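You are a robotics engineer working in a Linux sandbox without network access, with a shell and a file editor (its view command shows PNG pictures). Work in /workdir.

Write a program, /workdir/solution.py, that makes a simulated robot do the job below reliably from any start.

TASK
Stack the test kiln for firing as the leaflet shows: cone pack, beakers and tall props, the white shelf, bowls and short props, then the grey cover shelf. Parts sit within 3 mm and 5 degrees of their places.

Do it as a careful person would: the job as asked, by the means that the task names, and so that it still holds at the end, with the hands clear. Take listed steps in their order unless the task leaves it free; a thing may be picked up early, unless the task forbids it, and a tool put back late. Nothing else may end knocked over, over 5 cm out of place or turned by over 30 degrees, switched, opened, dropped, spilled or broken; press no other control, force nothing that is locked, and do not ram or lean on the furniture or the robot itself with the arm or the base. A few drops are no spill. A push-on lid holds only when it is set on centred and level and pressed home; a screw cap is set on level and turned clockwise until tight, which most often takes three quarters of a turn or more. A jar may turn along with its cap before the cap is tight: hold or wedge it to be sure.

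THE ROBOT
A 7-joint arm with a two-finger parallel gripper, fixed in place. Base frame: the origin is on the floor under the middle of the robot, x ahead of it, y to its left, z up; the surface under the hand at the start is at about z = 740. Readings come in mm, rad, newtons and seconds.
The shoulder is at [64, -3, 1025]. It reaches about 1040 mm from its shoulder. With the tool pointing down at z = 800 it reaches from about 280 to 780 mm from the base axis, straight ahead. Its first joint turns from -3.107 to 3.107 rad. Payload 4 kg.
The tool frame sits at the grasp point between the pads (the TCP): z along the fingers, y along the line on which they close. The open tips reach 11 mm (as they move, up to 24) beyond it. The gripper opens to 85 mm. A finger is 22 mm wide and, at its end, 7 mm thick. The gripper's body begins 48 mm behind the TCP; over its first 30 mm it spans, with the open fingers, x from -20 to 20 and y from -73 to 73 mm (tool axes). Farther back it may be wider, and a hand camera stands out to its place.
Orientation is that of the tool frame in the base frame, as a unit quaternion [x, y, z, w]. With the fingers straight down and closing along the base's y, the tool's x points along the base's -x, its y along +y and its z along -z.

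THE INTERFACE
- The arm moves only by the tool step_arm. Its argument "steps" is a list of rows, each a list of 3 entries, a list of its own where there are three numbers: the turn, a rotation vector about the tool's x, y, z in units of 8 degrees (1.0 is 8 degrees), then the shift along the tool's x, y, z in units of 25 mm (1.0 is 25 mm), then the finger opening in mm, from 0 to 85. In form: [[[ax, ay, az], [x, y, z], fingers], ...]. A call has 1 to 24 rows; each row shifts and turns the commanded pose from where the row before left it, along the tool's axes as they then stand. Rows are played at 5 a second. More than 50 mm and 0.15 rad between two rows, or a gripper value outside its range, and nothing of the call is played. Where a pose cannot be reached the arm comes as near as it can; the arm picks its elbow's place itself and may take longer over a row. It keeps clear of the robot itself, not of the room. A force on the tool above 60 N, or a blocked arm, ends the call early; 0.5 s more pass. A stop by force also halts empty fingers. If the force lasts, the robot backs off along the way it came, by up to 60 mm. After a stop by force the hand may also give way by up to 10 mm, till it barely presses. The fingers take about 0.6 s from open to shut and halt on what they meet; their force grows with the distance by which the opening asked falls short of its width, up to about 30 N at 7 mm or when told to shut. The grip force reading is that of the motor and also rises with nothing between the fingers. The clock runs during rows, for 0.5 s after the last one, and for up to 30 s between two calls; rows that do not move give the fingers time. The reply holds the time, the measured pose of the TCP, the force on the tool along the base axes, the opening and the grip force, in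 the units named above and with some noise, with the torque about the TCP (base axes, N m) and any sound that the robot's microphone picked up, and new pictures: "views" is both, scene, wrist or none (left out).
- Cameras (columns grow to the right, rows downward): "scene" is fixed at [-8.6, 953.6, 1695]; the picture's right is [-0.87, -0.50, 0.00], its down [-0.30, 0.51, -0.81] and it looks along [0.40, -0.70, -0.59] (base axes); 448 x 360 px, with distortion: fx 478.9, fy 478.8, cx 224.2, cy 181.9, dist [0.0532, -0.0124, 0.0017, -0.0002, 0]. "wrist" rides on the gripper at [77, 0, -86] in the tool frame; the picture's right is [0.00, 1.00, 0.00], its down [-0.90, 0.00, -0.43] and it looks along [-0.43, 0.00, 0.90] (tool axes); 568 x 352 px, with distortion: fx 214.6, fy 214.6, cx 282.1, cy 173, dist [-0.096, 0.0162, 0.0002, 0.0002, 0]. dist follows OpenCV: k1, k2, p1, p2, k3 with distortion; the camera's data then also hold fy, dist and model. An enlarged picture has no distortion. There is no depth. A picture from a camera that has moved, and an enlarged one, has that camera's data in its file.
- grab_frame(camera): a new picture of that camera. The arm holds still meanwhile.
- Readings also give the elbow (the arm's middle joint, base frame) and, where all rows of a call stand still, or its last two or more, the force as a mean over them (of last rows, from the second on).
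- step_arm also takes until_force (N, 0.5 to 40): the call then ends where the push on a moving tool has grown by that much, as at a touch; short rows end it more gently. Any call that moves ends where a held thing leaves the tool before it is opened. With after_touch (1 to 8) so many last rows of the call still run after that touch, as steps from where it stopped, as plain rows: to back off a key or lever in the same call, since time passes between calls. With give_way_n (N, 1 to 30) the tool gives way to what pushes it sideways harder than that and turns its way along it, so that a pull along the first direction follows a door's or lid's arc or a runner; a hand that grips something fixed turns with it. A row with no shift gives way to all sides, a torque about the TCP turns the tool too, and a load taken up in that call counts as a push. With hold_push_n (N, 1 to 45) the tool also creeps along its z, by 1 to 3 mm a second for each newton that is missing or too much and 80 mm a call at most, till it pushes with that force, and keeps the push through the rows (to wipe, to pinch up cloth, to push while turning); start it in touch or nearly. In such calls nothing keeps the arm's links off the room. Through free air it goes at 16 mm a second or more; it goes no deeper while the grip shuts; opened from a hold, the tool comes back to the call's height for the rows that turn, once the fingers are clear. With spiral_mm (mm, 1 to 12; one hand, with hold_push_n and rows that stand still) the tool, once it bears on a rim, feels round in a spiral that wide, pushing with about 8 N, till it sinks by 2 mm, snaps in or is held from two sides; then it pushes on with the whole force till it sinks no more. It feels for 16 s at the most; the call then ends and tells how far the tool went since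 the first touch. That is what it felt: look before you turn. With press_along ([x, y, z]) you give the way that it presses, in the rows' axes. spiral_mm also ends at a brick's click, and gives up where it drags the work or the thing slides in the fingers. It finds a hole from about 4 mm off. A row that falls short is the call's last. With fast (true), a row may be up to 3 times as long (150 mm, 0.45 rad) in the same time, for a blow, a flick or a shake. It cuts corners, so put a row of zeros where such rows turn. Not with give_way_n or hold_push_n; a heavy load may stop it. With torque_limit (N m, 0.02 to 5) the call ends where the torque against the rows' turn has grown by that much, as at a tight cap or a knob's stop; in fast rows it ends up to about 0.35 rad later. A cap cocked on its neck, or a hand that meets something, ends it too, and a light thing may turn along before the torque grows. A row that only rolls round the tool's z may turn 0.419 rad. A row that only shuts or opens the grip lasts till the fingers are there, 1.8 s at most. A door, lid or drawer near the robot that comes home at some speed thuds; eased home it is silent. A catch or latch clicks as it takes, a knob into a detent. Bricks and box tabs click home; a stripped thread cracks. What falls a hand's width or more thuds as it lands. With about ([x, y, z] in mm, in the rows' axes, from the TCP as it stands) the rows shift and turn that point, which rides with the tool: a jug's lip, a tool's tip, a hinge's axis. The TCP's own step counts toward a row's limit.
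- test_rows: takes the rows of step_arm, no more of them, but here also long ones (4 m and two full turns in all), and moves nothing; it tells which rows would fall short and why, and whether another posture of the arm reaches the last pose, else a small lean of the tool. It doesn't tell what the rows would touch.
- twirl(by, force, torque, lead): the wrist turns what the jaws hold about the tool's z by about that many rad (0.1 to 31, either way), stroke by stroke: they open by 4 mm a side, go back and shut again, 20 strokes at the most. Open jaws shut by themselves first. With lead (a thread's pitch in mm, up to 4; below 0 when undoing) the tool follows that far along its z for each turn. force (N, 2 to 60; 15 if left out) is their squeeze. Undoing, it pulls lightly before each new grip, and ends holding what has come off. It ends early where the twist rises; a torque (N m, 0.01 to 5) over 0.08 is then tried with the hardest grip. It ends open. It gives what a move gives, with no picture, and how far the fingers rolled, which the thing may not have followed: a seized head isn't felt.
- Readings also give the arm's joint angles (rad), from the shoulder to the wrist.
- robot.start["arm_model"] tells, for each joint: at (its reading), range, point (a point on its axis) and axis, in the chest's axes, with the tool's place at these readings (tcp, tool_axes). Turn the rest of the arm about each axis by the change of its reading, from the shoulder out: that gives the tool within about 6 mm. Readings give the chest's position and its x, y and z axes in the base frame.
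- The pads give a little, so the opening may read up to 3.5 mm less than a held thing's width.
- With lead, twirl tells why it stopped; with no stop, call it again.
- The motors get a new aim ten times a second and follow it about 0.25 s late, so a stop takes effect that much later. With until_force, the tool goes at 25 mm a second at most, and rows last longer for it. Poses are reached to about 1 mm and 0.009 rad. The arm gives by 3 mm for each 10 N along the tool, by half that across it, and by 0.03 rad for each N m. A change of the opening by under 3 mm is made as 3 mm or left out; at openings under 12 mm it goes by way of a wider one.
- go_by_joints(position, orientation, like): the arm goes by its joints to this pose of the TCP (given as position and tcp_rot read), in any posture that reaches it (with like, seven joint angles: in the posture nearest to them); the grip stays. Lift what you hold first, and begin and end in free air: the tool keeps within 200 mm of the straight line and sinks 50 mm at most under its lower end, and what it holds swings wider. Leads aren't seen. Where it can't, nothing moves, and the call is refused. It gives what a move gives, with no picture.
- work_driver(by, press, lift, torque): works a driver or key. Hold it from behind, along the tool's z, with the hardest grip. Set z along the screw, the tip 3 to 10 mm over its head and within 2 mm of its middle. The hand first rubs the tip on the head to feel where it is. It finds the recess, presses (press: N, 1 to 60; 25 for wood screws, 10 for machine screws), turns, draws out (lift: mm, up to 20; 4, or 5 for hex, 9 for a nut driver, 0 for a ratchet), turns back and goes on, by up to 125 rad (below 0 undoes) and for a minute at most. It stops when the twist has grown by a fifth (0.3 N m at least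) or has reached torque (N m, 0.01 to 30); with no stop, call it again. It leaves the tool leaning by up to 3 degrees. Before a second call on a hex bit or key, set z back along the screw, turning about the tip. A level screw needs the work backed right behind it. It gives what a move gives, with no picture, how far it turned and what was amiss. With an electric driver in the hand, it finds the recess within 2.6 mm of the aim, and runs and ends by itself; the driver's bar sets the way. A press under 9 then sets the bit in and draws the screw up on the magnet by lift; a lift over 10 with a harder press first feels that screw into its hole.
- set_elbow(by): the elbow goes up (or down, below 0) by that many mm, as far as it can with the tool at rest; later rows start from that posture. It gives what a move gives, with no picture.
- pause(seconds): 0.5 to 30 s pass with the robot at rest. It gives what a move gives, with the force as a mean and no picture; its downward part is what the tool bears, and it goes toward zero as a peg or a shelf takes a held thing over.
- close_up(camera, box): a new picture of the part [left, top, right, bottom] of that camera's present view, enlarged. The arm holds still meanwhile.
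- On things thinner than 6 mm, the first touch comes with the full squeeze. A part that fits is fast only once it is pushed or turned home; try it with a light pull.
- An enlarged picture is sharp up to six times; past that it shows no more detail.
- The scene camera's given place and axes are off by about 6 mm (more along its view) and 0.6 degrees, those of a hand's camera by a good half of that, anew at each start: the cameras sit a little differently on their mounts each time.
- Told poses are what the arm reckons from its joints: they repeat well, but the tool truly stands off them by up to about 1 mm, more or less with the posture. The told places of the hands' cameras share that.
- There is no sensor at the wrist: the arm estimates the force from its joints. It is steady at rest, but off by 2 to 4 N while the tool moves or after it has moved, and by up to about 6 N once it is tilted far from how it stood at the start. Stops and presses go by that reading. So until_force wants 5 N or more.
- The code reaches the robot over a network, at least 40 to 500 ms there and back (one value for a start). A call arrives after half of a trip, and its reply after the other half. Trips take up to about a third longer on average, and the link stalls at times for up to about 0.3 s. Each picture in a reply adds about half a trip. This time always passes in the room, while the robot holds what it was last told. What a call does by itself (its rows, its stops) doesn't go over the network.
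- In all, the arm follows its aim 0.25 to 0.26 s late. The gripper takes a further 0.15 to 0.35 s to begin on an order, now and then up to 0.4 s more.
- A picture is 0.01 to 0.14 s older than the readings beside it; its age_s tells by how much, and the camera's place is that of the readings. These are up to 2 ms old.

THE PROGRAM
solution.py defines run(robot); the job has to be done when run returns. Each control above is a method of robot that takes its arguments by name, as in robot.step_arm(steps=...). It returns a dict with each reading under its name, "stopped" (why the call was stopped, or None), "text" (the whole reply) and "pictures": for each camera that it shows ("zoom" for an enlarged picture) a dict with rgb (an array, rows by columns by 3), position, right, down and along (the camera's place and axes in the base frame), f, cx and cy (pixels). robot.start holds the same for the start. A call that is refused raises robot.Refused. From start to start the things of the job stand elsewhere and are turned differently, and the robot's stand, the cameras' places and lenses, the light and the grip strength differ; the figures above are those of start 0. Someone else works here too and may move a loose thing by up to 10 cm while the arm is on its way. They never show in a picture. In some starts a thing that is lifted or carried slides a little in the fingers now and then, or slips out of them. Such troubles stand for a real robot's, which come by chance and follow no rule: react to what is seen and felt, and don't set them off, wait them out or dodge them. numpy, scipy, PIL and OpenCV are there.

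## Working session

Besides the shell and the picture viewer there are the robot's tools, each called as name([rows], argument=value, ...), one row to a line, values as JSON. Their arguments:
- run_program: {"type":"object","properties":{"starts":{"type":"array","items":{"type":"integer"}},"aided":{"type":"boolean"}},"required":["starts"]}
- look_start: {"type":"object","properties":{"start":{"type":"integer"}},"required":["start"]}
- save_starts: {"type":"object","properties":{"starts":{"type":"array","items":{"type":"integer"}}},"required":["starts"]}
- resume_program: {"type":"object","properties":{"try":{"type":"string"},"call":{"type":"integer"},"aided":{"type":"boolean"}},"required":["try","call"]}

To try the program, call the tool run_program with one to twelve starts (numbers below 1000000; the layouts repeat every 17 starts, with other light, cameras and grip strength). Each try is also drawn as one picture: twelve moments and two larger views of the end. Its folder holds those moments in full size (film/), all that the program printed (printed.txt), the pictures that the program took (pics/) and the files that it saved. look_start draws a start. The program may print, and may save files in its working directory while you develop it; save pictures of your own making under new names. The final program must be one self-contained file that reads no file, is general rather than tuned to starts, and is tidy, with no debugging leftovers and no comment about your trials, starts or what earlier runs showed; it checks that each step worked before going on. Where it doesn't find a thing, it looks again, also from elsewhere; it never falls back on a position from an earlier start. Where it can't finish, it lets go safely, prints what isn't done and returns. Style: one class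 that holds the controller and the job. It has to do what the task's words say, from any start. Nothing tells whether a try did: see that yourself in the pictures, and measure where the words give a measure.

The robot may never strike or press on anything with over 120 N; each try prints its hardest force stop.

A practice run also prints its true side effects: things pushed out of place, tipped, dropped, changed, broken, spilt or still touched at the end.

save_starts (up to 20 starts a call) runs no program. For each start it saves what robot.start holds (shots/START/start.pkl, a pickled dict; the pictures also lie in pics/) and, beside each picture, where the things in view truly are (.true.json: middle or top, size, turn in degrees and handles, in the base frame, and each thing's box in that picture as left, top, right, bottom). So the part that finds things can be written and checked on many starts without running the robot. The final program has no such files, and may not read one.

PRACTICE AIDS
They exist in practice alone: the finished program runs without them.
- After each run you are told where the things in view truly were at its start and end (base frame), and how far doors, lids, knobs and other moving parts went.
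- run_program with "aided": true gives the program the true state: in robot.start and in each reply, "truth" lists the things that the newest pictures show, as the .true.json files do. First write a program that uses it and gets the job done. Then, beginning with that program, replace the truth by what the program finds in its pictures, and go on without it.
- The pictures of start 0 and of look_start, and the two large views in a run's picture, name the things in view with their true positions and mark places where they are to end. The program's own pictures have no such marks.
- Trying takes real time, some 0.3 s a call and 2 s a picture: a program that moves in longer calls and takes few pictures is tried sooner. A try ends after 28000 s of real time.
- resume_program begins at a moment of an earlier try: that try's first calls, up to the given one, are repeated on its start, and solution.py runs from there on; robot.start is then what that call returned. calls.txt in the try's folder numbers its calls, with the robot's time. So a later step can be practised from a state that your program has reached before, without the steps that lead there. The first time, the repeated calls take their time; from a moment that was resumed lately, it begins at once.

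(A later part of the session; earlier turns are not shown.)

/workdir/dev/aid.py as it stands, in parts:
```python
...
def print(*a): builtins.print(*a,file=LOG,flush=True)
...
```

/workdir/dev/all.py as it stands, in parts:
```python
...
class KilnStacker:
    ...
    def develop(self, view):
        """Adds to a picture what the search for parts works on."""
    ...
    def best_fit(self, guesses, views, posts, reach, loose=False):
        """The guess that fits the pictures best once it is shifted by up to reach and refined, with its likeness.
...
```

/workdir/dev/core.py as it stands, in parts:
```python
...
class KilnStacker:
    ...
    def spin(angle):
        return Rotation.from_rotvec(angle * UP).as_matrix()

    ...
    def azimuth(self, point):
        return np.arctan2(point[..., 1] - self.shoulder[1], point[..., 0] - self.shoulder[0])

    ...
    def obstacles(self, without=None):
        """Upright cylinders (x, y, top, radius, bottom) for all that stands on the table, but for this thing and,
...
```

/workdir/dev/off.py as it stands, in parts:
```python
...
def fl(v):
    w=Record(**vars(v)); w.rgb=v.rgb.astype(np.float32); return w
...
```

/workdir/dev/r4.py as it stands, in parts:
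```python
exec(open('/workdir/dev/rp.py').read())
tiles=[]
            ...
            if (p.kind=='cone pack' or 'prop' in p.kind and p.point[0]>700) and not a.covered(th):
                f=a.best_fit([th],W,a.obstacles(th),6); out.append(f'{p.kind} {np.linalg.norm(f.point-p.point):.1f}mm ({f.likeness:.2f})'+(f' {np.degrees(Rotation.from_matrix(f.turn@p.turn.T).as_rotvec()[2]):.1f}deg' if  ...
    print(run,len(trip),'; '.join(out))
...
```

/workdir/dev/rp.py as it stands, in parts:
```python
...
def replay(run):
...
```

```bash
cd /workdir && grep -v admit runs/045_start141/log.txt | head -60 | cut -c1-200
```

```text
  18 update inspect grey shelf like 0.96/1.9 moved [-0.2 -0.4  0. ] turned [0.  0.  0.1] 
  22 update inspect white shelf like 0.97/2.0 moved [ 0.1 -0.1  0. ] turned [ 0.  0. -0.] 
  26 update inspect blue beaker like 0.98/2.0 moved [-0.1 -0.6  0. ] turned [0. 0. 0.] 
  30 update inspect yellow beaker like 0.97/2.0 moved [-0.3 -0.2  0. ] turned [0. 0. 0.] 
  34 update inspect green beaker like 0.98/2.0 moved [ 0.1 -0.4  0. ] turned [0. 0. 0.] 
  38 update inspect short prop like 0.98/2.0 moved [-0.2 -0.   0. ] turned [0. 0. 0.] 
  42 update inspect tall prop like 0.97/2.0 moved [ 0.2 -0.9  0. ] turned [0. 0. 0.] 
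  46 update inspect tall prop like 0.96/2.0 moved [ 0.3 -0.4  0. ] turned [0. 0. 0.] 
  50 update inspect tall prop like 0.98/2.0 moved [-0.1  0.1  0. ] turned [0. 0. 0.] 
  54 update inspect bowl like 0.98/2.0 moved [-0.8 -0.5  0. ] turned [0. 0. 0.] 
  58 update inspect bowl like 0.98/2.0 moved [-0.8 -0.4  0. ] turned [0. 0. 0.] 
  62 update inspect bowl like 0.97/2.0 moved [-0.7 -0.2  0. ] turned [0. 0. 0.] 
  66 update inspect short prop like 0.90/2.0 moved [ 0.3 -0.6 -0.6] turned [-1.4  3.8  0.1] 
  70 update inspect short prop like 0.97/2.0 moved [-0.2  0.3  0. ] turned [0. 0. 0.] 
  74 update inspect cone pack like 0.87/2.0 moved [-0.5 -0.3  0. ] turned [0.  0.  1.2] 
74 t=260.1 CARRY short prop [ 820.1 -324.2  752.1] tilt 90 yaw 107 -> [603.8 228.6 752.7] tilt 90
  77 update approach short prop like 0.75/1.0 moved [-0.3  0.8  0. ] turned [0.  0.  0.1] 
  80 shut w=50.0 hand [17.2 -0.4 23.5] F=[1.1, -1.1, 0.6]
  85 held measure_held short prop like 0.84/0.0 moved [-0.4 -0.  -0.9] turned [0.1 0.6 0.1] 
  86 down off [-0.4 -0.1  0.5] F=[-0.9, -0.7, 1.2] hand [-0.1  0.   0.5] J3=-0.058
  89 update carry short prop like 0.73/1.0 moved [4.1 0.2 0. ] turned [ 0.  -0.   0.6] 
  93 update inspect short prop like 0.96/2.0 moved [-0.8 -0.3 -1.6] turned [ 1.7  3.  -1.3] 
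93 t=293.3 CARRY short prop [607.1 228.4 751.1] tilt 88 yaw 89 -> [603.8 253.6 739.7] tilt 0
  96 update approach short prop like 0.94/1.0 moved [-0.  -0.4  0. ] turned [ 0.  -0.  -0.1] 
  99 shut w=26.0 hand [ 89.5   0.7 -35.9] F=[2.5, 0.5, 0.6]
  104 held measure_held short prop like 0.93/0.0 moved [-0.6 -0.8  0.4] turned [ 0.7  1.1 -0.9] 
  105 down off [-0.5 -0.2  0.4] F=[1.6, 0.6, 3.9] hand [-29.3   0.1  53.9] J3=0.922
  108 update carry short prop like 0.91/1.0 moved [-0.4 -0.1  0. ] turned [0. 0. 0.] 
  113 update inspect short prop like 0.98/2.0 moved [-0.4  0.5  0. ] turned [0. 0. 0.] 
113 t=330.1 CARRY cone pack [ 352.4 -478.1  739.7] tilt 0 yaw 109 -> [ 639.8 -280.6  799.7] tilt 0
  117 update approach cone pack like 0.90/1.0 moved [-0.4  0.2  0. ] turned [0. 0. 0.] 
  120 shut w=20.0 hand [-71.    0.1  -0.1] F=[0.4, -0.7, 0.2]
  125 held measure_held cone pack like 0.88/0.0 moved [-0.4 -1.5  0.2] turned [-0.1  0.3 -0.1] 
  126 down off [-0.7 -0.3  0.6] F=[1.5, 0.6, 3.1] hand [89.9 -0.   0. ] J3=-0.518
  129 update carry cone pack like 0.90/1.0 moved [-0.7 -0.9  0. ] turned [ 0.   0.  -0.3] 
129 t=361.3 CARRY blue beaker [417.2 -28.5 739.7] tilt 0 yaw 0 -> [ 575.8 -280.6  799.7] tilt 0
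  132 update approach blue beaker like 0.95/1.0 moved [ 0.1 -0.1  0. ] turned [0. 0. 0.] 
  136 shut w=43.5 hand [0.  0.3 0.1] F=[0.5, -1.6, 1.4]
  140 held measure_held blue beaker like 0.82/0.0 moved [-1.  -0.5 -0.9] turned [-0.3  0.1  0. ] 
  141 down off [-1.  -0.4 -0.5] F=[2.3, -1.5, 0.8] hand [-30.1   0.    0.1] J3=-0.061
  144 update carry blue beaker like 0.91/1.0 moved [-0.8 -0.1  0. ] turned [0. 0. 0.] 
144 t=386.9 CARRY yellow beaker [540.2 -58.3 739.7] tilt 0 yaw 0 -> [ 671.7 -225.1  799.7] tilt 0
  147 update approach yellow beaker like 0.95/1.0 moved [0.  0.1 0. ] turned [0. 0. 0.] 
  150 shut w=45.2 hand [-30.1  -0.2   5.1] F=[1.9, -0.4, 1.7]
  154 held measure_held yellow beaker like 0.91/0.0 moved [-1.  -0.6 -0.4] turned [0.3 0.3 0. ] 
  156 down off [-0.9  0.4 -0.2] F=[0.7, -0.7, 0.8] hand [ 0.3 -0.1  4.8] J3=-0.197
  159 update carry yellow beaker like 0.86/1.0 moved [0.  0.1 0. ] turned [0. 0. 0.] 
159 t=410.6 CARRY green beaker [622.5  18.6 739.7] tilt 0 yaw 0 -> [ 671.8 -336.   799.7] tilt 0
  162 update approach green beaker like 0.91/1.0 moved [-0.1  0.2  0. ] turned [0. 0. 0.] 
  165 shut w=45.2 hand [-0.3  0.   5.2] F=[2.2, -0.1, 0.3]
  169 held measure_held green beaker like 0.89/0.0 moved [-0.4 -0.7 -0.4] turned [ 0.4  0.1 -0. ] 
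  170 down off [-1.3  0.   0.1] F=[0.8, -0.8, 1.8] hand [-29.8  -0.4   5.3] J3=-0.033
  173 update carry green beaker like 0.91/1.0 moved [-0.8 -0.1  0. ] turned [0. 0. 0.] 
173 t=434.4 CARRY tall prop [ 549.7 -136.3  739.7] tilt 0 yaw 0 -> [ 715.8 -280.5  799.7] tilt 0
  176 update approach tall prop like 0.94/1.0 moved [-0.2  0.1  0. ] turned [0. 0. 0.] 
  179 shut w=25.2 hand [-39.9  -0.1   5.2] F=[1.7, -1.3, 0.3]
  183 held measure_held tall prop like 0.88/0.0 moved [-0.8 -0.2 -0.8] turned [ 0.5  0.1 -0. ] 
  184 down off [ 0.3 -0.5 -0.4] F=[-0.6, -0.5, -0.2] hand [-9.9 -0.6  5.5] J3=-0.093
  187 update carry tall prop like 0.83/0.9 moved [ 0.6 -0.6  0. ] turned [0. 0. 0.] 
187 t=457.0 CARRY tall prop [678.2 109.3 739.7] tilt 0 yaw 0 -> [ 601.7 -214.8  799.7] tilt 0
```

View /workdir/runs/045_start141/film.png

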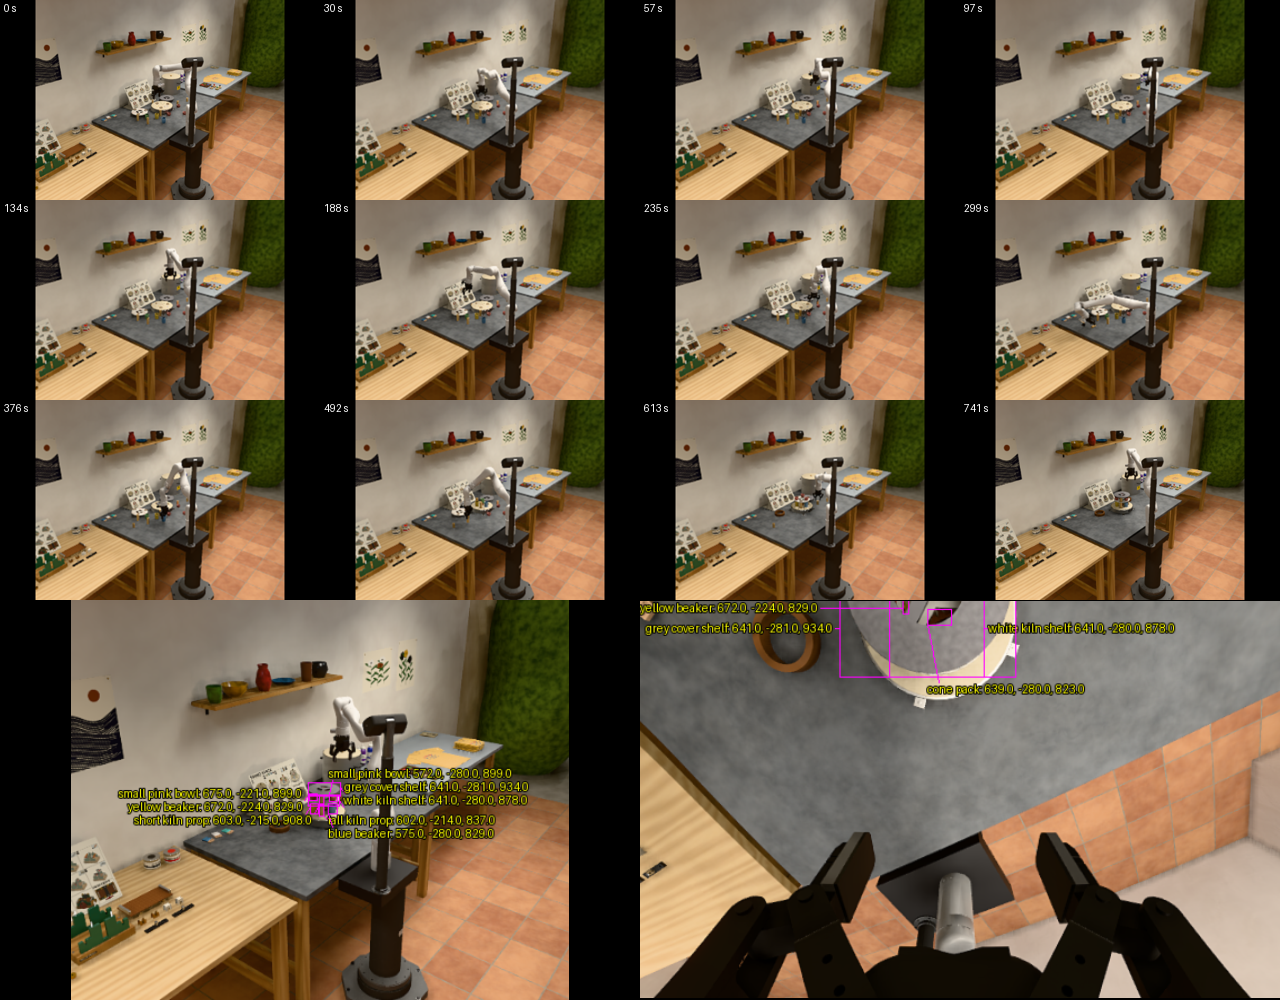

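```bash
cd /workdir && cp clean_044.py solution.py && diff clean_041.py solution.py; grep -c DEV solution.py; python3 -c "import ast;ast.parse(open('/workdir/solution.py').read())"
```

```text
53a54,56
> # Grips on the two ends of a lying part: how far beside and beyond its axis the fingertips are, the grip's cost and how
> # much wider the fingers open. Those beside the axis serve close to a wall.
> END_GRIPS = [(0, 7, 4, 16), (12, 3, 12, 10), (-12, 3, 12, 10)]
1138,1140c1141,1144
<             for side in (-1, 1):
<                 tips = np.array([0, 7 * side, kind.height / 2])
<                 add(tips, all_round, side * np.pi / 2, 0, kind.height, [], cost=4)
---
>             for ahead, depth, cost, play in END_GRIPS:
>                 for side in (-1, 1):
>                     tips = np.array([ahead, depth * side, kind.height / 2])
>                     add(tips, all_round, side * np.pi / 2, 0, kind.height, [ahead], cost, play)
0
```

run_program(starts=[150,151,152,153,154,155,156,157,158,159,160,161])

```text
start 150: the program ran to its end; ended at 663 s after 341 calls; force stops 0; side effects: none; picture: runs/046_start150/film.png
truly, at the start (base frame, mm): tall kiln prop middle [477.0, 244.0, 777.0], turned 32.0 degrees; tall kiln prop middle [571.0, 396.0, 777.0], turned 122.0 degrees; tall kiln prop middle [758.0, 144.0, 777.0], turned -99.0 degrees; short kiln prop middle [461.0, -100.0, 765.0], turned -2.0 degrees; short kiln prop middle [577.0, -302.0, 765.0], turned -34.0 degrees; white kiln shelf middle [764.0, 299.0, 774.0], turned -91.0 degrees; grey cover shelf middle [765.0, -245.0, 771.0], turned -90.0 degrees; blue beaker middle [548.0, 258.0, 769.0], turned 25.0 degrees; small pink bowl middle [504.0, -180.0, 756.0],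 turned 107.0 degrees; green beaker middle [513.0, 448.0, 769.0], turned 86.0 degrees; small pink bowl middle [335.0, -206.0, 756.0], turned -89.0 degrees; yellow beaker middle [471.0, 161.0, 769.0], turned 157.0 degrees; small pink bowl middle [469.0, -399.0, 756.0], turned 145.0 degrees; cone pack middle [634.0, -360.0, 763.0], turned -62.0 degrees
truly, at the end (base frame, mm): tall kiln prop middle [602.0, 86.0, 837.0], turned 20.0 degrees; tall kiln prop middle [602.0, -46.0, 837.0], turned 71.0 degrees; short kiln prop middle [602.0, -46.0, 908.0], turned 108.0 degrees; short kiln prop middle [601.0, 85.0, 908.0], turned 7.0 degrees; white kiln shelf middle [640.0, 20.0, 878.0], turned -90.0 degrees; grey cover shelf middle [640.0, 20.0, 934.0], turned -89.0 degrees; blue beaker middle [576.0, 21.0, 829.0], turned -3.0 degrees; small pink bowl middle [675.0, 80.0, 899.0], turned 127.0 degrees; green beaker middle [671.0, -36.0, 829.0], turned 63.0 degrees; small pink bowl middle [572.0, 19.0, 899.0], turned -49.0 degrees; yellow beaker middle [672.0, 75.0, 829.0], turned 116.0 degrees; small pink bowl middle [674.0, -39.0, 899.0], turned -169.0 degrees; cone pack middle [640.0, 21.0, 823.0], turned -90.0 degrees
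Looking again for the yellow beaker.
The kiln is stacked.

start 151: the program ran to its end; ended at 634 s after 340 calls; force stops 0; side effects: none; picture: runs/046_start151/film.png
truly, at the start (base frame, mm): tall kiln prop middle [463.0, 215.0, 777.0], turned 2.0 degrees; tall kiln prop middle [412.0, -100.0, 777.0], turned -61.0 degrees; tall kiln prop middle [333.0, 27.0, 777.0], turned 148.0 degrees; short kiln prop middle [584.0, -338.0, 765.0], turned 102.0 degrees; short kiln prop middle [592.0, -393.0, 765.0], turned -160.0 degrees; short kiln prop middle [570.0, -488.0, 765.0], turned 44.0 degrees; white kiln shelf middle [765.0, 85.0, 774.0], turned -90.0 degrees; grey cover shelf middle [758.0, -396.0, 771.0], turned -95.0 degrees; blue beaker middle [599.0, 4.0, 769.0], turned -31.0 degrees; small pink bowl middle [794.0, -140.0, 756.0], turned -2.0 degrees; green beaker middle [561.0, 105.0, 769.0], turned -44.0 degrees; small pink bowl middle [461.0, -248.0, 756.0], turned -47.0 degrees; yellow beaker middle [643.0, 265.0, 769.0], turned -68.0 degrees; small pink bowl middle [618.0, -581.0, 756.0], turned -163.0 degrees; cone pack middle [337.0, -429.0, 763.0], turned 173.0 degrees; shelf rest middle [765.0, 85.0, 755.0], turned -90.0 degrees
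truly, at the end (base frame, mm): tall kiln prop middle [603.0, -245.0, 837.0], turned -58.0 degrees; short kiln prop middle [602.0, -114.0, 908.0], turned -130.0 degrees; short kiln prop middle [602.0, -246.0, 908.0], turned 64.0 degrees; white kiln shelf middle [641.0, -180.0, 878.0], turned -90.0 degrees; grey cover shelf middle [641.0, -181.0, 934.0], turned -90.0 degrees; blue beaker middle [576.0, -180.0, 829.0], turned -30.0 degrees; small pink bowl middle [572.0, -180.0, 899.0], turned 9.0 degrees; green beaker middle [672.0, -236.0, 829.0], turned -75.0 degrees; small pink bowl middle [674.0, -121.0, 899.0], turned -37.0 degrees; yellow beaker middle [672.0, -124.0, 829.0], turned -36.0 degrees; small pink bowl middle [674.0, -240.0, 899.0], turned -133.0 degrees; cone pack middle [640.0, -180.0, 823.0], turned -89.0 degrees
Looking again for the yellow beaker.
The kiln is stacked.

start 152: the program ran to its end; ended at 655 s after 302 calls; force stops 1, the hardest at 60 N; side effects: none; picture: runs/046_start152/film.png
truly, at the start (base frame, mm): tall kiln prop middle [578.0, -98.0, 777.0], turned -26.0 degrees; tall kiln prop middle [797.0, 106.0, 777.0], turned 52.0 degrees; tall kiln prop middle [534.0, 568.0, 777.0], turned -148.0 degrees; short kiln prop middle [656.0, -275.0, 765.0], turned 75.0 degrees; short kiln prop middle [413.0, 44.0, 765.0], turned 151.0 degrees; short kiln prop middle [577.0, -249.0, 765.0], turned -84.0 degrees; white kiln shelf middle [706.0, 449.0, 774.0], turned -56.0 degrees; grey cover shelf middle [743.0, -117.0, 771.0], turned -92.0 degrees; blue beaker middle [508.0, 445.0, 769.0], turned -50.0 degrees; small pink bowl middle [360.0, -38.0, 756.0], turned -2.0 degrees; green beaker middle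 [414.0, 228.0, 769.0], turned 2.0 degrees; small pink bowl middle [490.0, -97.0, 756.0], turned 139.0 degrees; yellow beaker middle [428.0, 346.0, 769.0], turned -107.0 degrees; small pink bowl middle [472.0, -202.0, 756.0], turned -107.0 degrees; cone pack middle [684.0, -377.0, 763.0], turned 71.0 degrees
truly, at the end (base frame, mm): tall kiln prop middle [602.0, 186.0, 837.0], turned 14.0 degrees; tall kiln prop middle [717.0, 120.0, 837.0], turned 52.0 degrees; tall kiln prop middle [603.0, 54.0, 837.0], turned 152.0 degrees; short kiln prop middle [602.0, 55.0, 908.0], turned 106.0 degrees; short kiln prop middle [716.0, 120.0, 908.0], turned 152.0 degrees; short kiln prop middle [602.0, 186.0, 908.0], turned -34.0 degrees; white kiln shelf middle [641.0, 120.0, 878.0], turned -90.0 degrees; grey cover shelf middle [640.0, 120.0, 934.0], turned -90.0 degrees; blue beaker middle [576.0, 120.0, 829.0], turned -80.0 degrees; small pink bowl middle [571.0, 121.0, 899.0], turned 18.0 degrees; green beaker middle [672.0, 65.0, 829.0], turned -39.0 degrees; small pink bowl middle [674.0, 180.0, 899.0], turned 149.0 degrees; yellow beaker middle [672.0, 175.0, 829.0], turned -126.0 degrees; small pink bowl middle [674.0, 61.0, 899.0], turned -64.0 degrees
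Looking again for the white shelf.
The kiln is stacked.

start 153: the program ran to its end; ended at 550 s after 285 calls; force stops 0; side effects: none; picture: runs/046_start153/film.png
truly, at the start (base frame, mm): tall kiln prop middle [477.0, 63.0, 777.0], turned -116.0 degrees; tall kiln prop middle [389.0, 96.0, 777.0], turned 32.0 degrees; tall kiln prop middle [556.0, 294.0, 777.0], turned 29.0 degrees; short kiln prop middle [460.0, -246.0, 765.0], turned 52.0 degrees; short kiln prop middle [565.0, -323.0, 765.0], turned 157.0 degrees; short kiln prop middle [795.0, -144.0, 765.0], turned -11.0 degrees; white kiln shelf middle [761.0, 224.0, 774.0], turned -95.0 degrees; grey cover shelf middle [765.0, -345.0, 771.0], turned -90.0 degrees; blue beaker middle [380.0, 188.0, 769.0], turned -5.0 degrees; small pink bowl middle [534.0, -239.0, 756.0], turned 86.0 degrees; green beaker middle [436.0, -103.0, 769.0], turned 58.0 degrees; small pink bowl middle [417.0, -435.0, 756.0], turned 83.0 degrees; yellow beaker middle [618.0, 171.0, 769.0], turned 167.0 degrees; small pink bowl middle [535.0, -467.0, 756.0], turned -162.0 degrees; cone pack middle [381.0, -277.0, 763.0], turned 100.0 degrees; shelf rest middle [761.0, 224.0, 755.0], turned -95.0 degrees
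truly, at the end (base frame, mm): tall kiln prop middle [602.0, -146.0, 837.0], turned -21.0 degrees; short kiln prop middle [602.0, -14.0, 908.0], turned -174.0 degrees; short kiln prop middle [601.0, -146.0, 908.0], turned -12.0 degrees; white kiln shelf middle [640.0, -80.0, 878.0], turned -90.0 degrees; grey cover shelf middle [641.0, -81.0, 934.0], turned -91.0 degrees; blue beaker middle [575.0, -80.0, 829.0], turned -49.0 degrees; small pink bowl middle [674.0, -21.0, 899.0], turned 66.0 degrees; green beaker middle [672.0, -135.0, 829.0], turned 58.0 degrees; small pink bowl middle [674.0, -139.0, 899.0], turned 133.0 degrees; yellow beaker middle [672.0, -24.0, 829.0], turned 155.0 degrees; small pink bowl middle [571.0, -80.0, 899.0], turned -141.0 degrees
The kiln is stacked.

start 154: the program ran to its end; ended at 447 s after 279 calls; force stops 0; side effects: none; picture: runs/046_start154/film.png
truly, at the start (base frame, mm): tall kiln prop middle [844.0, 91.0, 777.0], turned 141.0 degrees; tall kiln prop middle [473.0, 334.0, 777.0], turned -158.0 degrees; tall kiln prop middle [601.0, 428.0, 777.0], turned 78.0 degrees; short kiln prop middle [496.0, -208.0, 765.0], turned -71.0 degrees; short kiln prop middle [652.0, -382.0, 765.0], turned -148.0 degrees; short kiln prop middle [438.0, 18.0, 765.0], turned -92.0 degrees; white kiln shelf middle [740.0, 281.0, 774.0], turned -79.0 degrees; grey cover shelf middle [763.0, -194.0, 771.0], turned -88.0 degrees; blue beaker middle [577.0, 275.0, 769.0], turned 113.0 degrees; small pink bowl middle [625.0, -134.0, 756.0], turned -98.0 degrees; green beaker middle [485.0, 123.0, 769.0], turned -20.0 degrees; small pink bowl middle [541.0, -146.0, 756.0], turned 3.0 degrees; yellow beaker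 middle [461.0, 408.0, 769.0], turned 109.0 degrees; small pink bowl middle [574.0, -349.0, 756.0], turned 83.0 degrees; cone pack middle [495.0, -263.0, 763.0], turned 19.0 degrees
truly, at the end (base frame, mm): tall kiln prop middle [602.0, 135.0, 837.0], turned -178.0 degrees; tall kiln prop middle [602.0, 4.0, 837.0], turned 27.0 degrees; short kiln prop middle [602.0, 135.0, 908.0], turned -31.0 degrees; short kiln prop middle [602.0, 4.0, 908.0], turned -146.0 degrees; white kiln shelf middle [641.0, 70.0, 878.0], turned -90.0 degrees; grey cover shelf middle [640.0, 70.0, 934.0], turned -90.0 degrees; blue beaker middle [576.0, 70.0, 829.0], turned 92.0 degrees; small pink bowl middle [675.0, 130.0, 899.0], turned -58.0 degrees; green beaker middle [672.0, 15.0, 829.0], turned -18.0 degrees; small pink bowl middle [572.0, 70.0, 899.0], turned 1.0 degrees; yellow beaker middle [672.0, 126.0, 829.0], turned 84.0 degrees; small pink bowl middle [675.0, 11.0, 899.0], turned 123.0 degrees
Looking again for the yellow beaker.
The kiln is stacked.

start 155: the program ran to its end; ended at 465 s after 267 calls; force stops 0; side effects: none; picture: runs/046_start155/film.png
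truly, at the start (base frame, mm): tall kiln prop middle [410.0, 295.0, 777.0], turned 157.0 degrees; tall kiln prop middle [496.0, 389.0, 777.0], turned 127.0 degrees; tall kiln prop middle [604.0, 366.0, 777.0], turned 179.0 degrees; short kiln prop middle [521.0, -34.0, 765.0], turned 110.0 degrees; short kiln prop middle [629.0, -165.0, 765.0], turned 142.0 degrees; short kiln prop middle [632.0, -304.0, 765.0], turned 162.0 degrees; white kiln shelf middle [756.0, 390.0, 774.0], turned -89.0 degrees; grey cover shelf middle [765.0, -145.0, 771.0], turned -90.0 degrees; blue beaker middle [485.0, 275.0, 769.0], turned 139.0 degrees; small pink bowl middle [805.0, 36.0, 756.0], turned -106.0 degrees; green beaker middle [598.0, 269.0, 769.0], turned -25.0 degrees; small pink bowl middle [466.0, 186.0, 756.0], turned 29.0 degrees; yellow beaker middle [363.0, 470.0, 769.0], turned 163.0 degrees; small pink bowl middle [588.0, -235.0, 756.0], turned -150.0 degrees; cone pack middle [359.0, -113.0, 763.0], turned -81.0 degrees
truly, at the end (base frame, mm): tall kiln prop middle [602.0, 186.0, 837.0], turned 147.0 degrees; tall kiln prop middle [602.0, 54.0, 837.0], turned 86.0 degrees; tall kiln prop middle [716.0, 121.0, 837.0], turned 148.0 degrees; short kiln prop middle [716.0, 121.0, 908.0], turned 120.0 degrees; short kiln prop middle [602.0, 186.0, 908.0], turned 172.0 degrees; short kiln prop middle [602.0, 55.0, 908.0], turned -168.0 degrees; white kiln shelf middle [640.0, 120.0, 878.0], turned -90.0 degrees; grey cover shelf middle [641.0, 121.0, 934.0], turned -90.0 degrees; blue beaker middle [576.0, 121.0, 829.0], turned 119.0 degrees; small pink bowl middle [571.0, 120.0, 899.0], turned -87.0 degrees; green beaker middle [672.0, 65.0, 829.0], turned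 -135.0 degrees; small pink bowl middle [674.0, 179.0, 899.0], turned 8.0 degrees; yellow beaker middle [672.0, 175.0, 829.0], turned 123.0 degrees; small pink bowl middle [673.0, 62.0, 899.0], turned -139.0 degrees; cone pack middle [639.0, 120.0, 823.0], turned -90.0 degrees
The kiln is stacked.

start 156: the program ran to its end; ended at 453 s after 281 calls; force stops 0; side effects: none; picture: runs/046_start156/film.png
truly, at the start (base frame, mm): tall kiln prop middle [802.0, -115.0, 777.0], turned 72.0 degrees; tall kiln prop middle [471.0, 150.0, 777.0], turned 129.0 degrees; tall kiln prop middle [526.0, 66.0, 777.0], turned 77.0 degrees; short kiln prop middle [433.0, -459.0, 765.0], turned -39.0 degrees; short kiln prop middle [602.0, -361.0, 765.0], turned 70.0 degrees; short kiln prop middle [414.0, -402.0, 765.0], turned -175.0 degrees; white kiln shelf middle [749.0, 35.0, 774.0], turned -97.0 degrees; grey cover shelf middle [744.0, -432.0, 771.0], turned -88.0 degrees; blue beaker middle [431.0, -140.0, 769.0], turned 69.0 degrees; small pink bowl middle [538.0, -374.0, 756.0], turned 103.0 degrees; green beaker middle [510.0, 253.0, 769.0], turned 120.0 degrees; small pink bowl middle [402.0, -260.0, 756.0], turned -92.0 degrees; yellow beaker middle [505.0, -12.0, 769.0], turned 124.0 degrees; small pink bowl middle [499.0, -468.0, 756.0], turned 117.0 degrees; cone pack middle [596.0, -647.0, 763.0], turned 169.0 degrees
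truly, at the end (base frame, mm): tall kiln prop middle [602.0, -245.0, 837.0], turned 79.0 degrees; tall kiln prop middle [602.0, -114.0, 837.0], turned 47.0 degrees; short kiln prop middle [602.0, -246.0, 908.0], turned -9.0 degrees; short kiln prop middle [602.0, -115.0, 908.0], turned -135.0 degrees; white kiln shelf middle [641.0, -180.0, 878.0], turned -90.0 degrees; grey cover shelf middle [641.0, -181.0, 934.0], turned -90.0 degrees; blue beaker middle [576.0, -179.0, 829.0], turned 62.0 degrees; small pink bowl middle [675.0, -120.0, 899.0], turned 114.0 degrees; green beaker middle [671.0, -235.0, 829.0], turned 70.0 degrees; small pink bowl middle [572.0, -179.0, 899.0], turned -72.0 degrees; yellow beaker middle [672.0, -124.0, 829.0], turned 115.0 degrees; small pink bowl middle [674.0, -239.0, 899.0], turned 127.0 degrees; cone pack middle [639.0, -179.0, 823.0], turned -90.0 degrees
Looking again for the blue beaker.
The kiln is stacked.

start 157: the program ran to its end; ended at 508 s after 267 calls; force stops 0; side effects: none; picture: runs/046_start157/film.png
truly, at the start (base frame, mm): tall kiln prop middle [474.0, -115.0, 777.0], turned -95.0 degrees; tall kiln prop middle [495.0, 306.0, 777.0], turned 53.0 degrees; tall kiln prop middle [671.0, 354.0, 777.0], turned -92.0 degrees; short kiln prop middle [689.0, -474.0, 765.0], turned 4.0 degrees; short kiln prop middle [523.0, -351.0, 765.0], turned -111.0 degrees; short kiln prop middle [386.0, -213.0, 765.0], turned -142.0 degrees; white kiln shelf middle [711.0, 160.0, 774.0], turned -91.0 degrees; grey cover shelf middle [736.0, -312.0, 771.0], turned -90.0 degrees; blue beaker middle [455.0, 157.0, 769.0], turned -89.0 degrees; small pink bowl middle [530.0, 132.0, 756.0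], turned -1.0 degrees; green beaker middle [545.0, 215.0, 769.0], turned 123.0 degrees; small pink bowl middle [594.0, -375.0, 756.0], turned 49.0 degrees; yellow beaker middle [436.0, -33.0, 769.0], turned 163.0 degrees; small pink bowl middle [637.0, -564.0, 756.0], turned 125.0 degrees; cone pack middle [550.0, -294.0, 763.0], turned -22.0 degrees
truly, at the end (base frame, mm): tall kiln prop middle [602.0, -14.0, 837.0], turned 13.0 degrees; tall kiln prop middle [602.0, -146.0, 837.0], turned -142.0 degrees; short kiln prop middle [602.0, -146.0, 908.0], turned 22.0 degrees; short kiln prop middle [603.0, -14.0, 908.0], turned -72.0 degrees; white kiln shelf middle [641.0, -80.0, 878.0], turned -90.0 degrees; grey cover shelf middle [641.0, -81.0, 934.0], turned -90.0 degrees; blue beaker middle [576.0, -80.0, 829.0], turned -119.0 degrees; small pink bowl middle [674.0, -21.0, 899.0], turned -32.0 degrees; green beaker middle [671.0, -135.0, 829.0], turned 73.0 degrees; small pink bowl middle [572.0, -80.0, 899.0], turned 58.0 degrees; yellow beaker middle [672.0, -24.0, 829.0], turned -176.0 degrees; small pink bowl middle [673.0, -139.0, 899.0], turned 165.0 degrees; cone pack middle [639.0, -80.0, 823.0], turned -90.0 degrees
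The kiln is stacked.

start 158: the program ran to its end; ended at 714 s after 412 calls; force stops 0; side effects: none; picture: runs/046_start158/film.png
truly, at the start (base frame, mm): tall kiln prop middle [550.0, -136.0, 777.0], turned 180.0 degrees; tall kiln prop middle [679.0, 110.0, 777.0], turned 173.0 degrees; tall kiln prop middle [537.0, 102.0, 777.0], turned -40.0 degrees; short kiln prop middle [574.0, -522.0, 765.0], turned 104.0 degrees; short kiln prop middle [836.0, -341.0, 765.0], turned -22.0 degrees; short kiln prop middle [532.0, -679.0, 765.0], turned -142.0 degrees; white kiln shelf middle [765.0, -15.0, 774.0], turned -90.0 degrees; grey cover shelf middle [765.0, -545.0, 771.0], turned -90.0 degrees; blue beaker middle [418.0, -28.0, 769.0], turned 106.0 degrees; small pink bowl middle [520.0, -460.0, 756.0], turned -4.0 degrees; green beaker middle [623.0, 19.0, 769.0], turned -126.0 degrees; small pink bowl middle [477.0, -204.0, 756.0], turned 34.0 degrees; yellow beaker middle [541.0, -57.0, 769.0], turned -85.0 degrees; small pink bowl middle [349.0, -337.0, 756.0], turned 101.0 degrees; cone pack middle [353.0, -477.0, 763.0], turned 109.0 degrees
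truly, at the end (base frame, mm): tall kiln prop middle [603.0, -346.0, 837.0], turned -76.0 degrees; short kiln prop middle [603.0, -346.0, 908.0], turned -80.0 degrees; white kiln shelf middle [640.0, -280.0, 878.0], turned -89.0 degrees; grey cover shelf middle [640.0, -280.0, 934.0], turned -90.0 degrees; blue beaker middle [576.0, -280.0, 829.0], turned 77.0 degrees; small pink bowl middle [572.0, -281.0, 899.0], turned 6.0 degrees; green beaker middle [672.0, -336.0, 829.0], turned -155.0 degrees; small pink bowl middle [674.0, -221.0, 899.0], turned 5.0 degrees; yellow beaker middle [672.0, -224.0, 829.0], turned -45.0 degrees; small pink bowl middle [675.0, -339.0, 899.0], turned 118.0 degrees; cone pack middle [640.0, -279.0, 823.0], turned -90.0 degrees
The short prop slipped out of the fingers.
The short prop slipped out of the fingers.
Looking again for the green beaker.
The kiln is stacked.

start 159: the program ran to its end; ended at 462 s after 271 calls; force stops 0; side effects: none; picture: runs/046_start159/film.png
truly, at the start (base frame, mm): tall kiln prop middle [824.0, 202.0, 777.0], turned -91.0 degrees; tall kiln prop middle [843.0, 136.0, 777.0], turned 107.0 degrees; tall kiln prop middle [639.0, 295.0, 777.0], turned -86.0 degrees; short kiln prop middle [455.0, -76.0, 765.0], turned -113.0 degrees; short kiln prop middle [669.0, -349.0, 765.0], turned -164.0 degrees; short kiln prop middle [507.0, -83.0, 765.0], turned 145.0 degrees; white kiln shelf middle [765.0, 335.0, 774.0], turned -90.0 degrees; grey cover shelf middle [722.0, -175.0, 771.0], turned -106.0 degrees; blue beaker middle [593.0, 377.0, 769.0], turned -175.0 degrees; small pink bowl middle [346.0, 15.0, 756.0], turned -20.0 degrees; green beaker middle [464.0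, 99.0, 769.0], turned 87.0 degrees; small pink bowl middle [523.0, -391.0, 756.0], turned 49.0 degrees; yellow beaker middle [449.0, 253.0, 769.0], turned 8.0 degrees; small pink bowl middle [476.0, -152.0, 756.0], turned -4.0 degrees; cone pack middle [567.0, -231.0, 763.0], turned 29.0 degrees
truly, at the end (base frame, mm): tall kiln prop middle [603.0, 4.0, 837.0], turned -120.0 degrees; tall kiln prop middle [716.0, 70.0, 837.0], turned 87.0 degrees; tall kiln prop middle [602.0, 136.0, 837.0], turned -86.0 degrees; short kiln prop middle [603.0, 136.0, 908.0], turned -94.0 degrees; short kiln prop middle [601.0, 4.0, 908.0], turned -144.0 degrees; white kiln shelf middle [640.0, 70.0, 878.0], turned -90.0 degrees; grey cover shelf middle [640.0, 69.0, 934.0], turned -90.0 degrees; blue beaker middle [576.0, 71.0, 829.0], turned 165.0 degrees; small pink bowl middle [571.0, 70.0, 899.0], turned -21.0 degrees; green beaker middle [672.0, 14.0, 829.0], turned 67.0 degrees; small pink bowl middle [674.0, 10.0, 899.0], turned 98.0 degrees; yellow beaker middle [673.0, 126.0, 829.0], turned -2.0 degrees; small pink bowl middle [675.0, 129.0, 899.0], turned 55.0 degrees
The kiln is stacked.

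start 160: the program ran to its end; ended at 570 s after 292 calls; force stops 0; side effects: none; picture: runs/046_start160/film.png
truly, at the start (base frame, mm): tall kiln prop middle [624.0, -7.0, 777.0], turned 60.0 degrees; tall kiln prop middle [578.0, 49.0, 777.0], turned 129.0 degrees; tall kiln prop middle [809.0, -202.0, 777.0], turned 174.0 degrees; short kiln prop middle [507.0, -471.0, 765.0], turned -117.0 degrees; short kiln prop middle [674.0, -625.0, 765.0], turned -36.0 degrees; short kiln prop middle [504.0, -579.0, 765.0], turned -23.0 degrees; white kiln shelf middle [765.0, 85.0, 774.0], turned -90.0 degrees; grey cover shelf middle [734.0, -456.0, 771.0], turned -98.0 degrees; blue beaker middle [450.0, 48.0, 769.0], turned -28.0 degrees; small pink bowl middle [436.0, -175.0, 756.0], turned 166.0 degrees; green beaker middle [522.0, -23.0, 769.0], turned -169.0 degrees; small pink bowl middle [525.0, -344.0, 756.0], turned -7.0 degrees; yellow beaker middle [426.0, 164.0, 769.0], turned 12.0 degrees; small pink bowl middle [440.0, -449.0, 756.0], turned -114.0 degrees; cone pack middle [601.0, -322.0, 763.0], turned 179.0 degrees; shelf rest middle [765.0, 85.0, 755.0], turned -90.0 degrees
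truly, at the end (base frame, mm): tall kiln prop middle [601.0, -114.0, 837.0], turned 80.0 degrees; tall kiln prop middle [602.0, -246.0, 837.0], turned 89.0 degrees; short kiln prop middle [601.0, -246.0, 908.0], turned -6.0 degrees; short kiln prop middle [602.0, -113.0, 908.0], turned 18.0 degrees; white kiln shelf middle [640.0, -180.0, 878.0], turned -90.0 degrees; grey cover shelf middle [639.0, -180.0, 934.0], turned -90.0 degrees; blue beaker middle [576.0, -179.0, 829.0], turned -58.0 degrees; small pink bowl middle [571.0, -179.0, 899.0], turned 176.0 degrees; green beaker middle [672.0, -235.0, 829.0], turned 171.0 degrees; small pink bowl middle [674.0, -121.0, 899.0], turned 62.0 degrees; yellow beaker middle [671.0, -124.0, 829.0], turned 2.0 degrees; small pink bowl middle [674.0, -240.0, 899.0], turned -96.0 degrees; cone pack middle [640.0, -180.0, 823.0], turned -90.0 degrees
The kiln is stacked.

start 161: the program ran to its end; ended at 503 s after 307 calls; force stops 0; side effects: none; picture: runs/046_start161/film.png
truly, at the start (base frame, mm): tall kiln prop middle [597.0, 219.0, 777.0], turned -171.0 degrees; tall kiln prop middle [475.0, -204.0, 777.0], turned -96.0 degrees; tall kiln prop middle [481.0, 102.0, 777.0], turned -7.0 degrees; short kiln prop middle [456.0, -48.0, 765.0], turned -165.0 degrees; short kiln prop middle [358.0, -337.0, 765.0], turned 170.0 degrees; short kiln prop middle [620.0, -389.0, 765.0], turned 123.0 degrees; white kiln shelf middle [740.0, 62.0, 774.0], turned -69.0 degrees; grey cover shelf middle [761.0, -425.0, 771.0], turned -92.0 degrees; blue beaker middle [402.0, 23.0, 769.0], turned 108.0 degrees; small pink bowl middle [561.0, -422.0, 756.0], turned 89.0 degrees; green beaker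 middle [478.0, 31.0, 769.0], turned 2.0 degrees; small pink bowl middle [640.0, -653.0, 756.0], turned 169.0 degrees; yellow beaker middle [499.0, 220.0, 769.0], turned 8.0 degrees; small pink bowl middle [545.0, -563.0, 756.0], turned -147.0 degrees; cone pack middle [474.0, -314.0, 763.0], turned -19.0 degrees
truly, at the end (base frame, mm): tall kiln prop middle [602.0, -246.0, 837.0], turned 140.0 degrees; tall kiln prop middle [602.0, -114.0, 837.0], turned -37.0 degrees; short kiln prop middle [601.0, -115.0, 908.0], turned -164.0 degrees; short kiln prop middle [601.0, -246.0, 908.0], turned -162.0 degrees; white kiln shelf middle [639.0, -180.0, 878.0], turned -90.0 degrees; grey cover shelf middle [638.0, -181.0, 934.0], turned -91.0 degrees; blue beaker middle [575.0, -180.0, 829.0], turned 88.0 degrees; small pink bowl middle [673.0, -122.0, 899.0], turned 99.0 degrees; green beaker middle [673.0, -234.0, 829.0], turned -4.0 degrees; small pink bowl middle [674.0, -241.0, 899.0], turned -164.0 degrees; yellow beaker middle [672.0, -125.0, 829.0], turned -12.0 degrees; small pink bowl middle [571.0, -180.0, 899.0], turned -118.0 degrees; cone pack middle [640.0, -180.0, 823.0], turned -91.0 degrees
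Looking again for the green beaker.
The kiln is stacked.
```

save_starts(starts=[150,151,152,153,154,155,156,157,158,159,160,161])

```text
shots/150: start.pkl, pics/000_scene.true.json, pics/000_wrist.true.json
shots/151: start.pkl, pics/000_scene.true.json, pics/000_wrist.true.json
shots/152: start.pkl, pics/000_scene.true.json, pics/000_wrist.true.json
shots/153: start.pkl, pics/000_scene.true.json, pics/000_wrist.true.json
shots/154: start.pkl, pics/000_scene.true.json, pics/000_wrist.true.json
shots/155: start.pkl, pics/000_scene.true.json, pics/000_wrist.true.json
shots/156: start.pkl, pics/000_scene.true.json, pics/000_wrist.true.json
shots/157: start.pkl, pics/000_scene.true.json, pics/000_wrist.true.json
shots/158: start.pkl, pics/000_scene.true.json, pics/000_wrist.true.json
shots/159: start.pkl, pics/000_scene.true.json, pics/000_wrist.true.json
shots/160: start.pkl, pics/000_scene.true.json, pics/000_wrist.true.json
shots/161: start.pkl, pics/000_scene.true.json, pics/000_wrist.true.json
```

```bash
cd /workdir && python3 dev/r4.py 046; cat runs/046_start152/printed.txt; grep -n -i -B3 -A6 'stop\|force' runs/046_start152/calls.txt | head -40; cat > dev/r12.py <<'EOF'
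exec(open('/workdir/dev/rp.py').read())
a,V=replay('046_start152'); ns=sorted(V)
print(' | '.join(f'{n} {V[n].tcp.round()} {round(V[n].f)}' for n in ns if n>140 and n<230))
EOF
python3 dev/r12.py
```

```text
046_start150 3 cone pack 0.4mm (0.84) -0.6deg; tall prop 1.2mm (0.90); short prop 2.0mm (0.89)
046_start151 3 cone pack 0.2mm (0.78) 0.5deg; tall prop 0.7mm (0.93); short prop 1.0mm (0.93)
046_start152 4 cone pack 0.5mm (0.79) 0.4deg; tall prop 0.8mm (0.93); short prop 0.3mm (0.91)
046_start153 3 cone pack 1.0mm (0.81) 0.5deg; tall prop 0.3mm (0.93); short prop 1.1mm (0.89)
046_start154 3 cone pack 0.1mm (0.85) -0.1deg; tall prop 0.1mm (0.94); short prop 0.2mm (0.90)
046_start155 3 cone pack 0.8mm (0.81) 0.4deg; tall prop 0.7mm (0.91); short prop 0.2mm (0.91)
046_start156 3 cone pack 0.6mm (0.80) -0.4deg; tall prop 1.0mm (0.86); short prop 0.1mm (0.87)
046_start157 3 cone pack 0.9mm (0.81) 0.0deg; tall prop 0.3mm (0.95); short prop 1.0mm (0.91)
046_start158 3 cone pack 0.8mm (0.74) -0.4deg; tall prop 0.7mm (0.93); short prop 0.8mm (0.91)
046_start159 3 cone pack 0.3mm (0.83) -0.6deg; tall prop 0.6mm (0.92); short prop 1.0mm (0.91)
046_start160 4 cone pack 0.3mm (0.83) 0.1deg; tall prop 0.7mm (0.94); short prop 2.4mm (0.03)
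046_start161 4 cone pack 0.7mm (0.79) -1.0deg; tall prop 0.9mm (0.93); short prop 5.8mm (0.08)
Looking again for the white shelf.
The kiln is stacked.
141 [604.  55. 919.] 760 | 143 [550. 310. 995.] 375 | 145 [461.  45. 987.] 387 | 148 [633. -91. 996.] 374 | 151 [723. 457. 817.] 243 | 152 [723. 457. 817.] 184 | 159 [ 614.  494. 1009.] 184 | 161 [ 718.  346. 1010.] 184 | 163 [ 624.  476. 1002.] 429 | 165 [ 703.  361. 1004.] 431 | 167 [551. 311. 996.] 375 | 169 [461.  45. 986.] 387 | 172 [634. -91. 994.] 375 | 175 [718. 457. 814.] 238 | 176 [718. 457. 814.] 184 | 181 [659. 120. 927.] 184 | 182 [659. 120. 927.] 229 | 186 [657. 120. 933.] 244 | 189 [495. -97. 800.] 606 | 190 [495. -97. 800.] 184 | 195 [677. 180. 948.] 184 | 196 [677. 180. 948.] 509 | 200 [677. 180. 956.] 618 | 203 [364. -36. 801.] 597 | 204 [364. -36. 801.] 184 | 209 [577. 121. 948.] 184 | 210 [577. 121. 947.] 498 | 214 [577. 122. 956.] 608 | 217 [ 476. -202.  801.] 617 | 218 [ 476. -202.  801.] 184 | 223 [677.  62. 947.] 184 | 224 [677.  62. 947.] 508 | 228 [679.  61. 957.] 629
```

```bash
cd /workdir && cat > dev/r13.py <<'EOF'
exec(open('/workdir/dev/rp.py').read())
rows=[]
for run in sys.argv[1:]:
    a,V=replay(run); ns=sorted(V)
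    off=lambda n:(V[n].eye-a.kiln.point)@a.spin(a.azimuth(a.kiln.point))
    trip=[ns[k:k+3] for k in range(8,len(ns)-2) if off(ns[k])[1]>170 and off(ns[k+1])[0]<-130 and abs(off(ns[k+1])[1])<40 and off(ns[k+2])[1]<-170 and min(off(n)[2] for n in ns[k:k+3])>270]
    print(run,trip); ims=[]
    for t in trip:
        W=[a.develop(fl(V[n])) for n in t]; a.things=[Record(kind=p.kind,point=p.point,turn=p.turn) for p in a.places[:14]]; out=[]
        for th,p in zip(a.things,a.places):
            if p.kind=='short prop':
                f=a.best_fit([th],W,a.obstacles(th),6); out.append(f'{np.linalg.norm(f.point-p.point):.1f}mm ({f.likeness:.2f})')
        print('  ',t,out)
        i=cv2.resize(V[t[0]].rgb[...,::-1],(360,300)); cv2.putText(i,f'{run[9:]} {t[0]}',(5,20),0,.7,(0,255,255),2); ims.append(i)
    rows.append(np.hstack(ims[:4]))
    print(' | '.join(f'{n} {V[n].tcp.round()} {round(V[n].f)}' for n in ns if n>trip[1][0]-1))
cv2.imwrite('/workdir/v/r13.png',np.vstack(rows))
EOF
python3 dev/r13.py 046_start160 046_start161; sed -n 148,162p runs/046_start152/calls.txt; python3 - <<'EOF'
exec(open('/workdir/dev/rp.py').read())
a,V=replay('046_start152')
ims=[]
for n in (151,152,159,161,163,175):
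    i=cv2.resize(V[n].rgb[...,::-1],(500,320)); cv2.putText(i,str(n),(5,20),0,.7,(0,255,255),2); ims.append(i)
cv2.imwrite('/workdir/v/r14.png',np.vstack([np.hstack(ims[:3]),np.hstack(ims[3:])]))
EOF
```

```text
046_start160 [[136, 138, 140], [243, 245, 248], [265, 267, 269], [285, 287, 290]]
   [136, 138, 140] ['0.5mm (0.13)', '8.0mm (0.20)', '3.4mm (0.25)']
   [243, 245, 248] ['0.9mm (0.94)', '0.8mm (0.95)', '1.0mm (0.94)']
   [265, 267, 269] ['2.4mm (0.03)', '2.1mm (0.10)', '6.9mm (0.17)']
   [285, 287, 290] ['5.9mm (0.06)', '2.6mm (0.10)', '6.9mm (0.18)']
243 [646.  28. 996.] 304 | 245 [ 443. -163.  986.] 315 | 248 [ 524. -363.  993.] 299 | 251 [ 747. -461.  815.] 255 | 252 [ 747. -461.  815.] 184 | 258 [ 649. -184.  986.] 184 | 259 [ 649. -184.  986.] 239 | 263 [ 649. -182.  991.] 256 | 265 [647.  28. 994.] 302 | 267 [ 444. -163.  987.] 313 | 269 [ 525. -364.  993.] 301 | 272 [ 656. -183.  975.] 251 | 273 [ 656. -183.  975.] 184 | 278 [ 656. -183.  984.] 184 | 279 [ 656. -183.  984.] 229 | 283 [ 656. -182.  989.] 260 | 285 [646.  29. 995.] 293 | 287 [ 444. -163.  986.] 300 | 290 [ 524. -363.  993.] 289
046_start161 [[148, 150, 153], [257, 259, 262], [279, 281, 284], [300, 302, 305]]
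   [148, 150, 153] ['9.0mm (0.10)', '5.8mm (0.19)', '6.6mm (0.12)']
   [257, 259, 262] ['1.5mm (0.94)', '0.7mm (0.95)', '0.5mm (0.90)']
   [279, 281, 284] ['5.8mm (0.08)', '3.8mm (0.08)', '6.7mm (0.16)']
   [300, 302, 305] ['5.7mm (0.05)', '2.0mm (0.09)', '6.9mm (0.16)']
257 [644.  27. 995.] 300 | 259 [ 444. -165.  986.] 312 | 262 [ 523. -365.  994.] 301 | 265 [ 745. -403.  816.] 224 | 266 [ 745. -403.  816.] 184 | 272 [ 622. -159.  986.] 184 | 273 [ 622. -159.  986.] 193 | 277 [ 621. -159.  991.] 235 | 279 [646.  27. 995.] 302 | 281 [ 442. -164.  985.] 312 | 284 [ 522. -365.  994.] 303 | 287 [ 654. -184.  975.] 250 | 288 [ 654. -184.  975.] 184 | 293 [ 654. -183.  984.] 184 | 294 [ 654. -183.  984.] 228 | 298 [ 654. -184.  990.] 258 | 300 [645.  27. 995.] 288 | 302 [ 443. -165.  987.] 302 | 305 [ 523. -365.  995.] 290
148 327.2 s close_up
149 333.0 s step_arm
150 334.6 s step_arm
151 335.1 s close_up
152 335.9 s close_up
153 338.8 s step_arm
154 340.6 s step_arm
155 342.6 s step_arm
156 345.0 s step_arm
157 347.7 s step_arm
158 349.9 s step_arm
159 350.4 s close_up
160 353.4 s step_arm
161 353.9 s close_up
162 357.5 s step_arm
```

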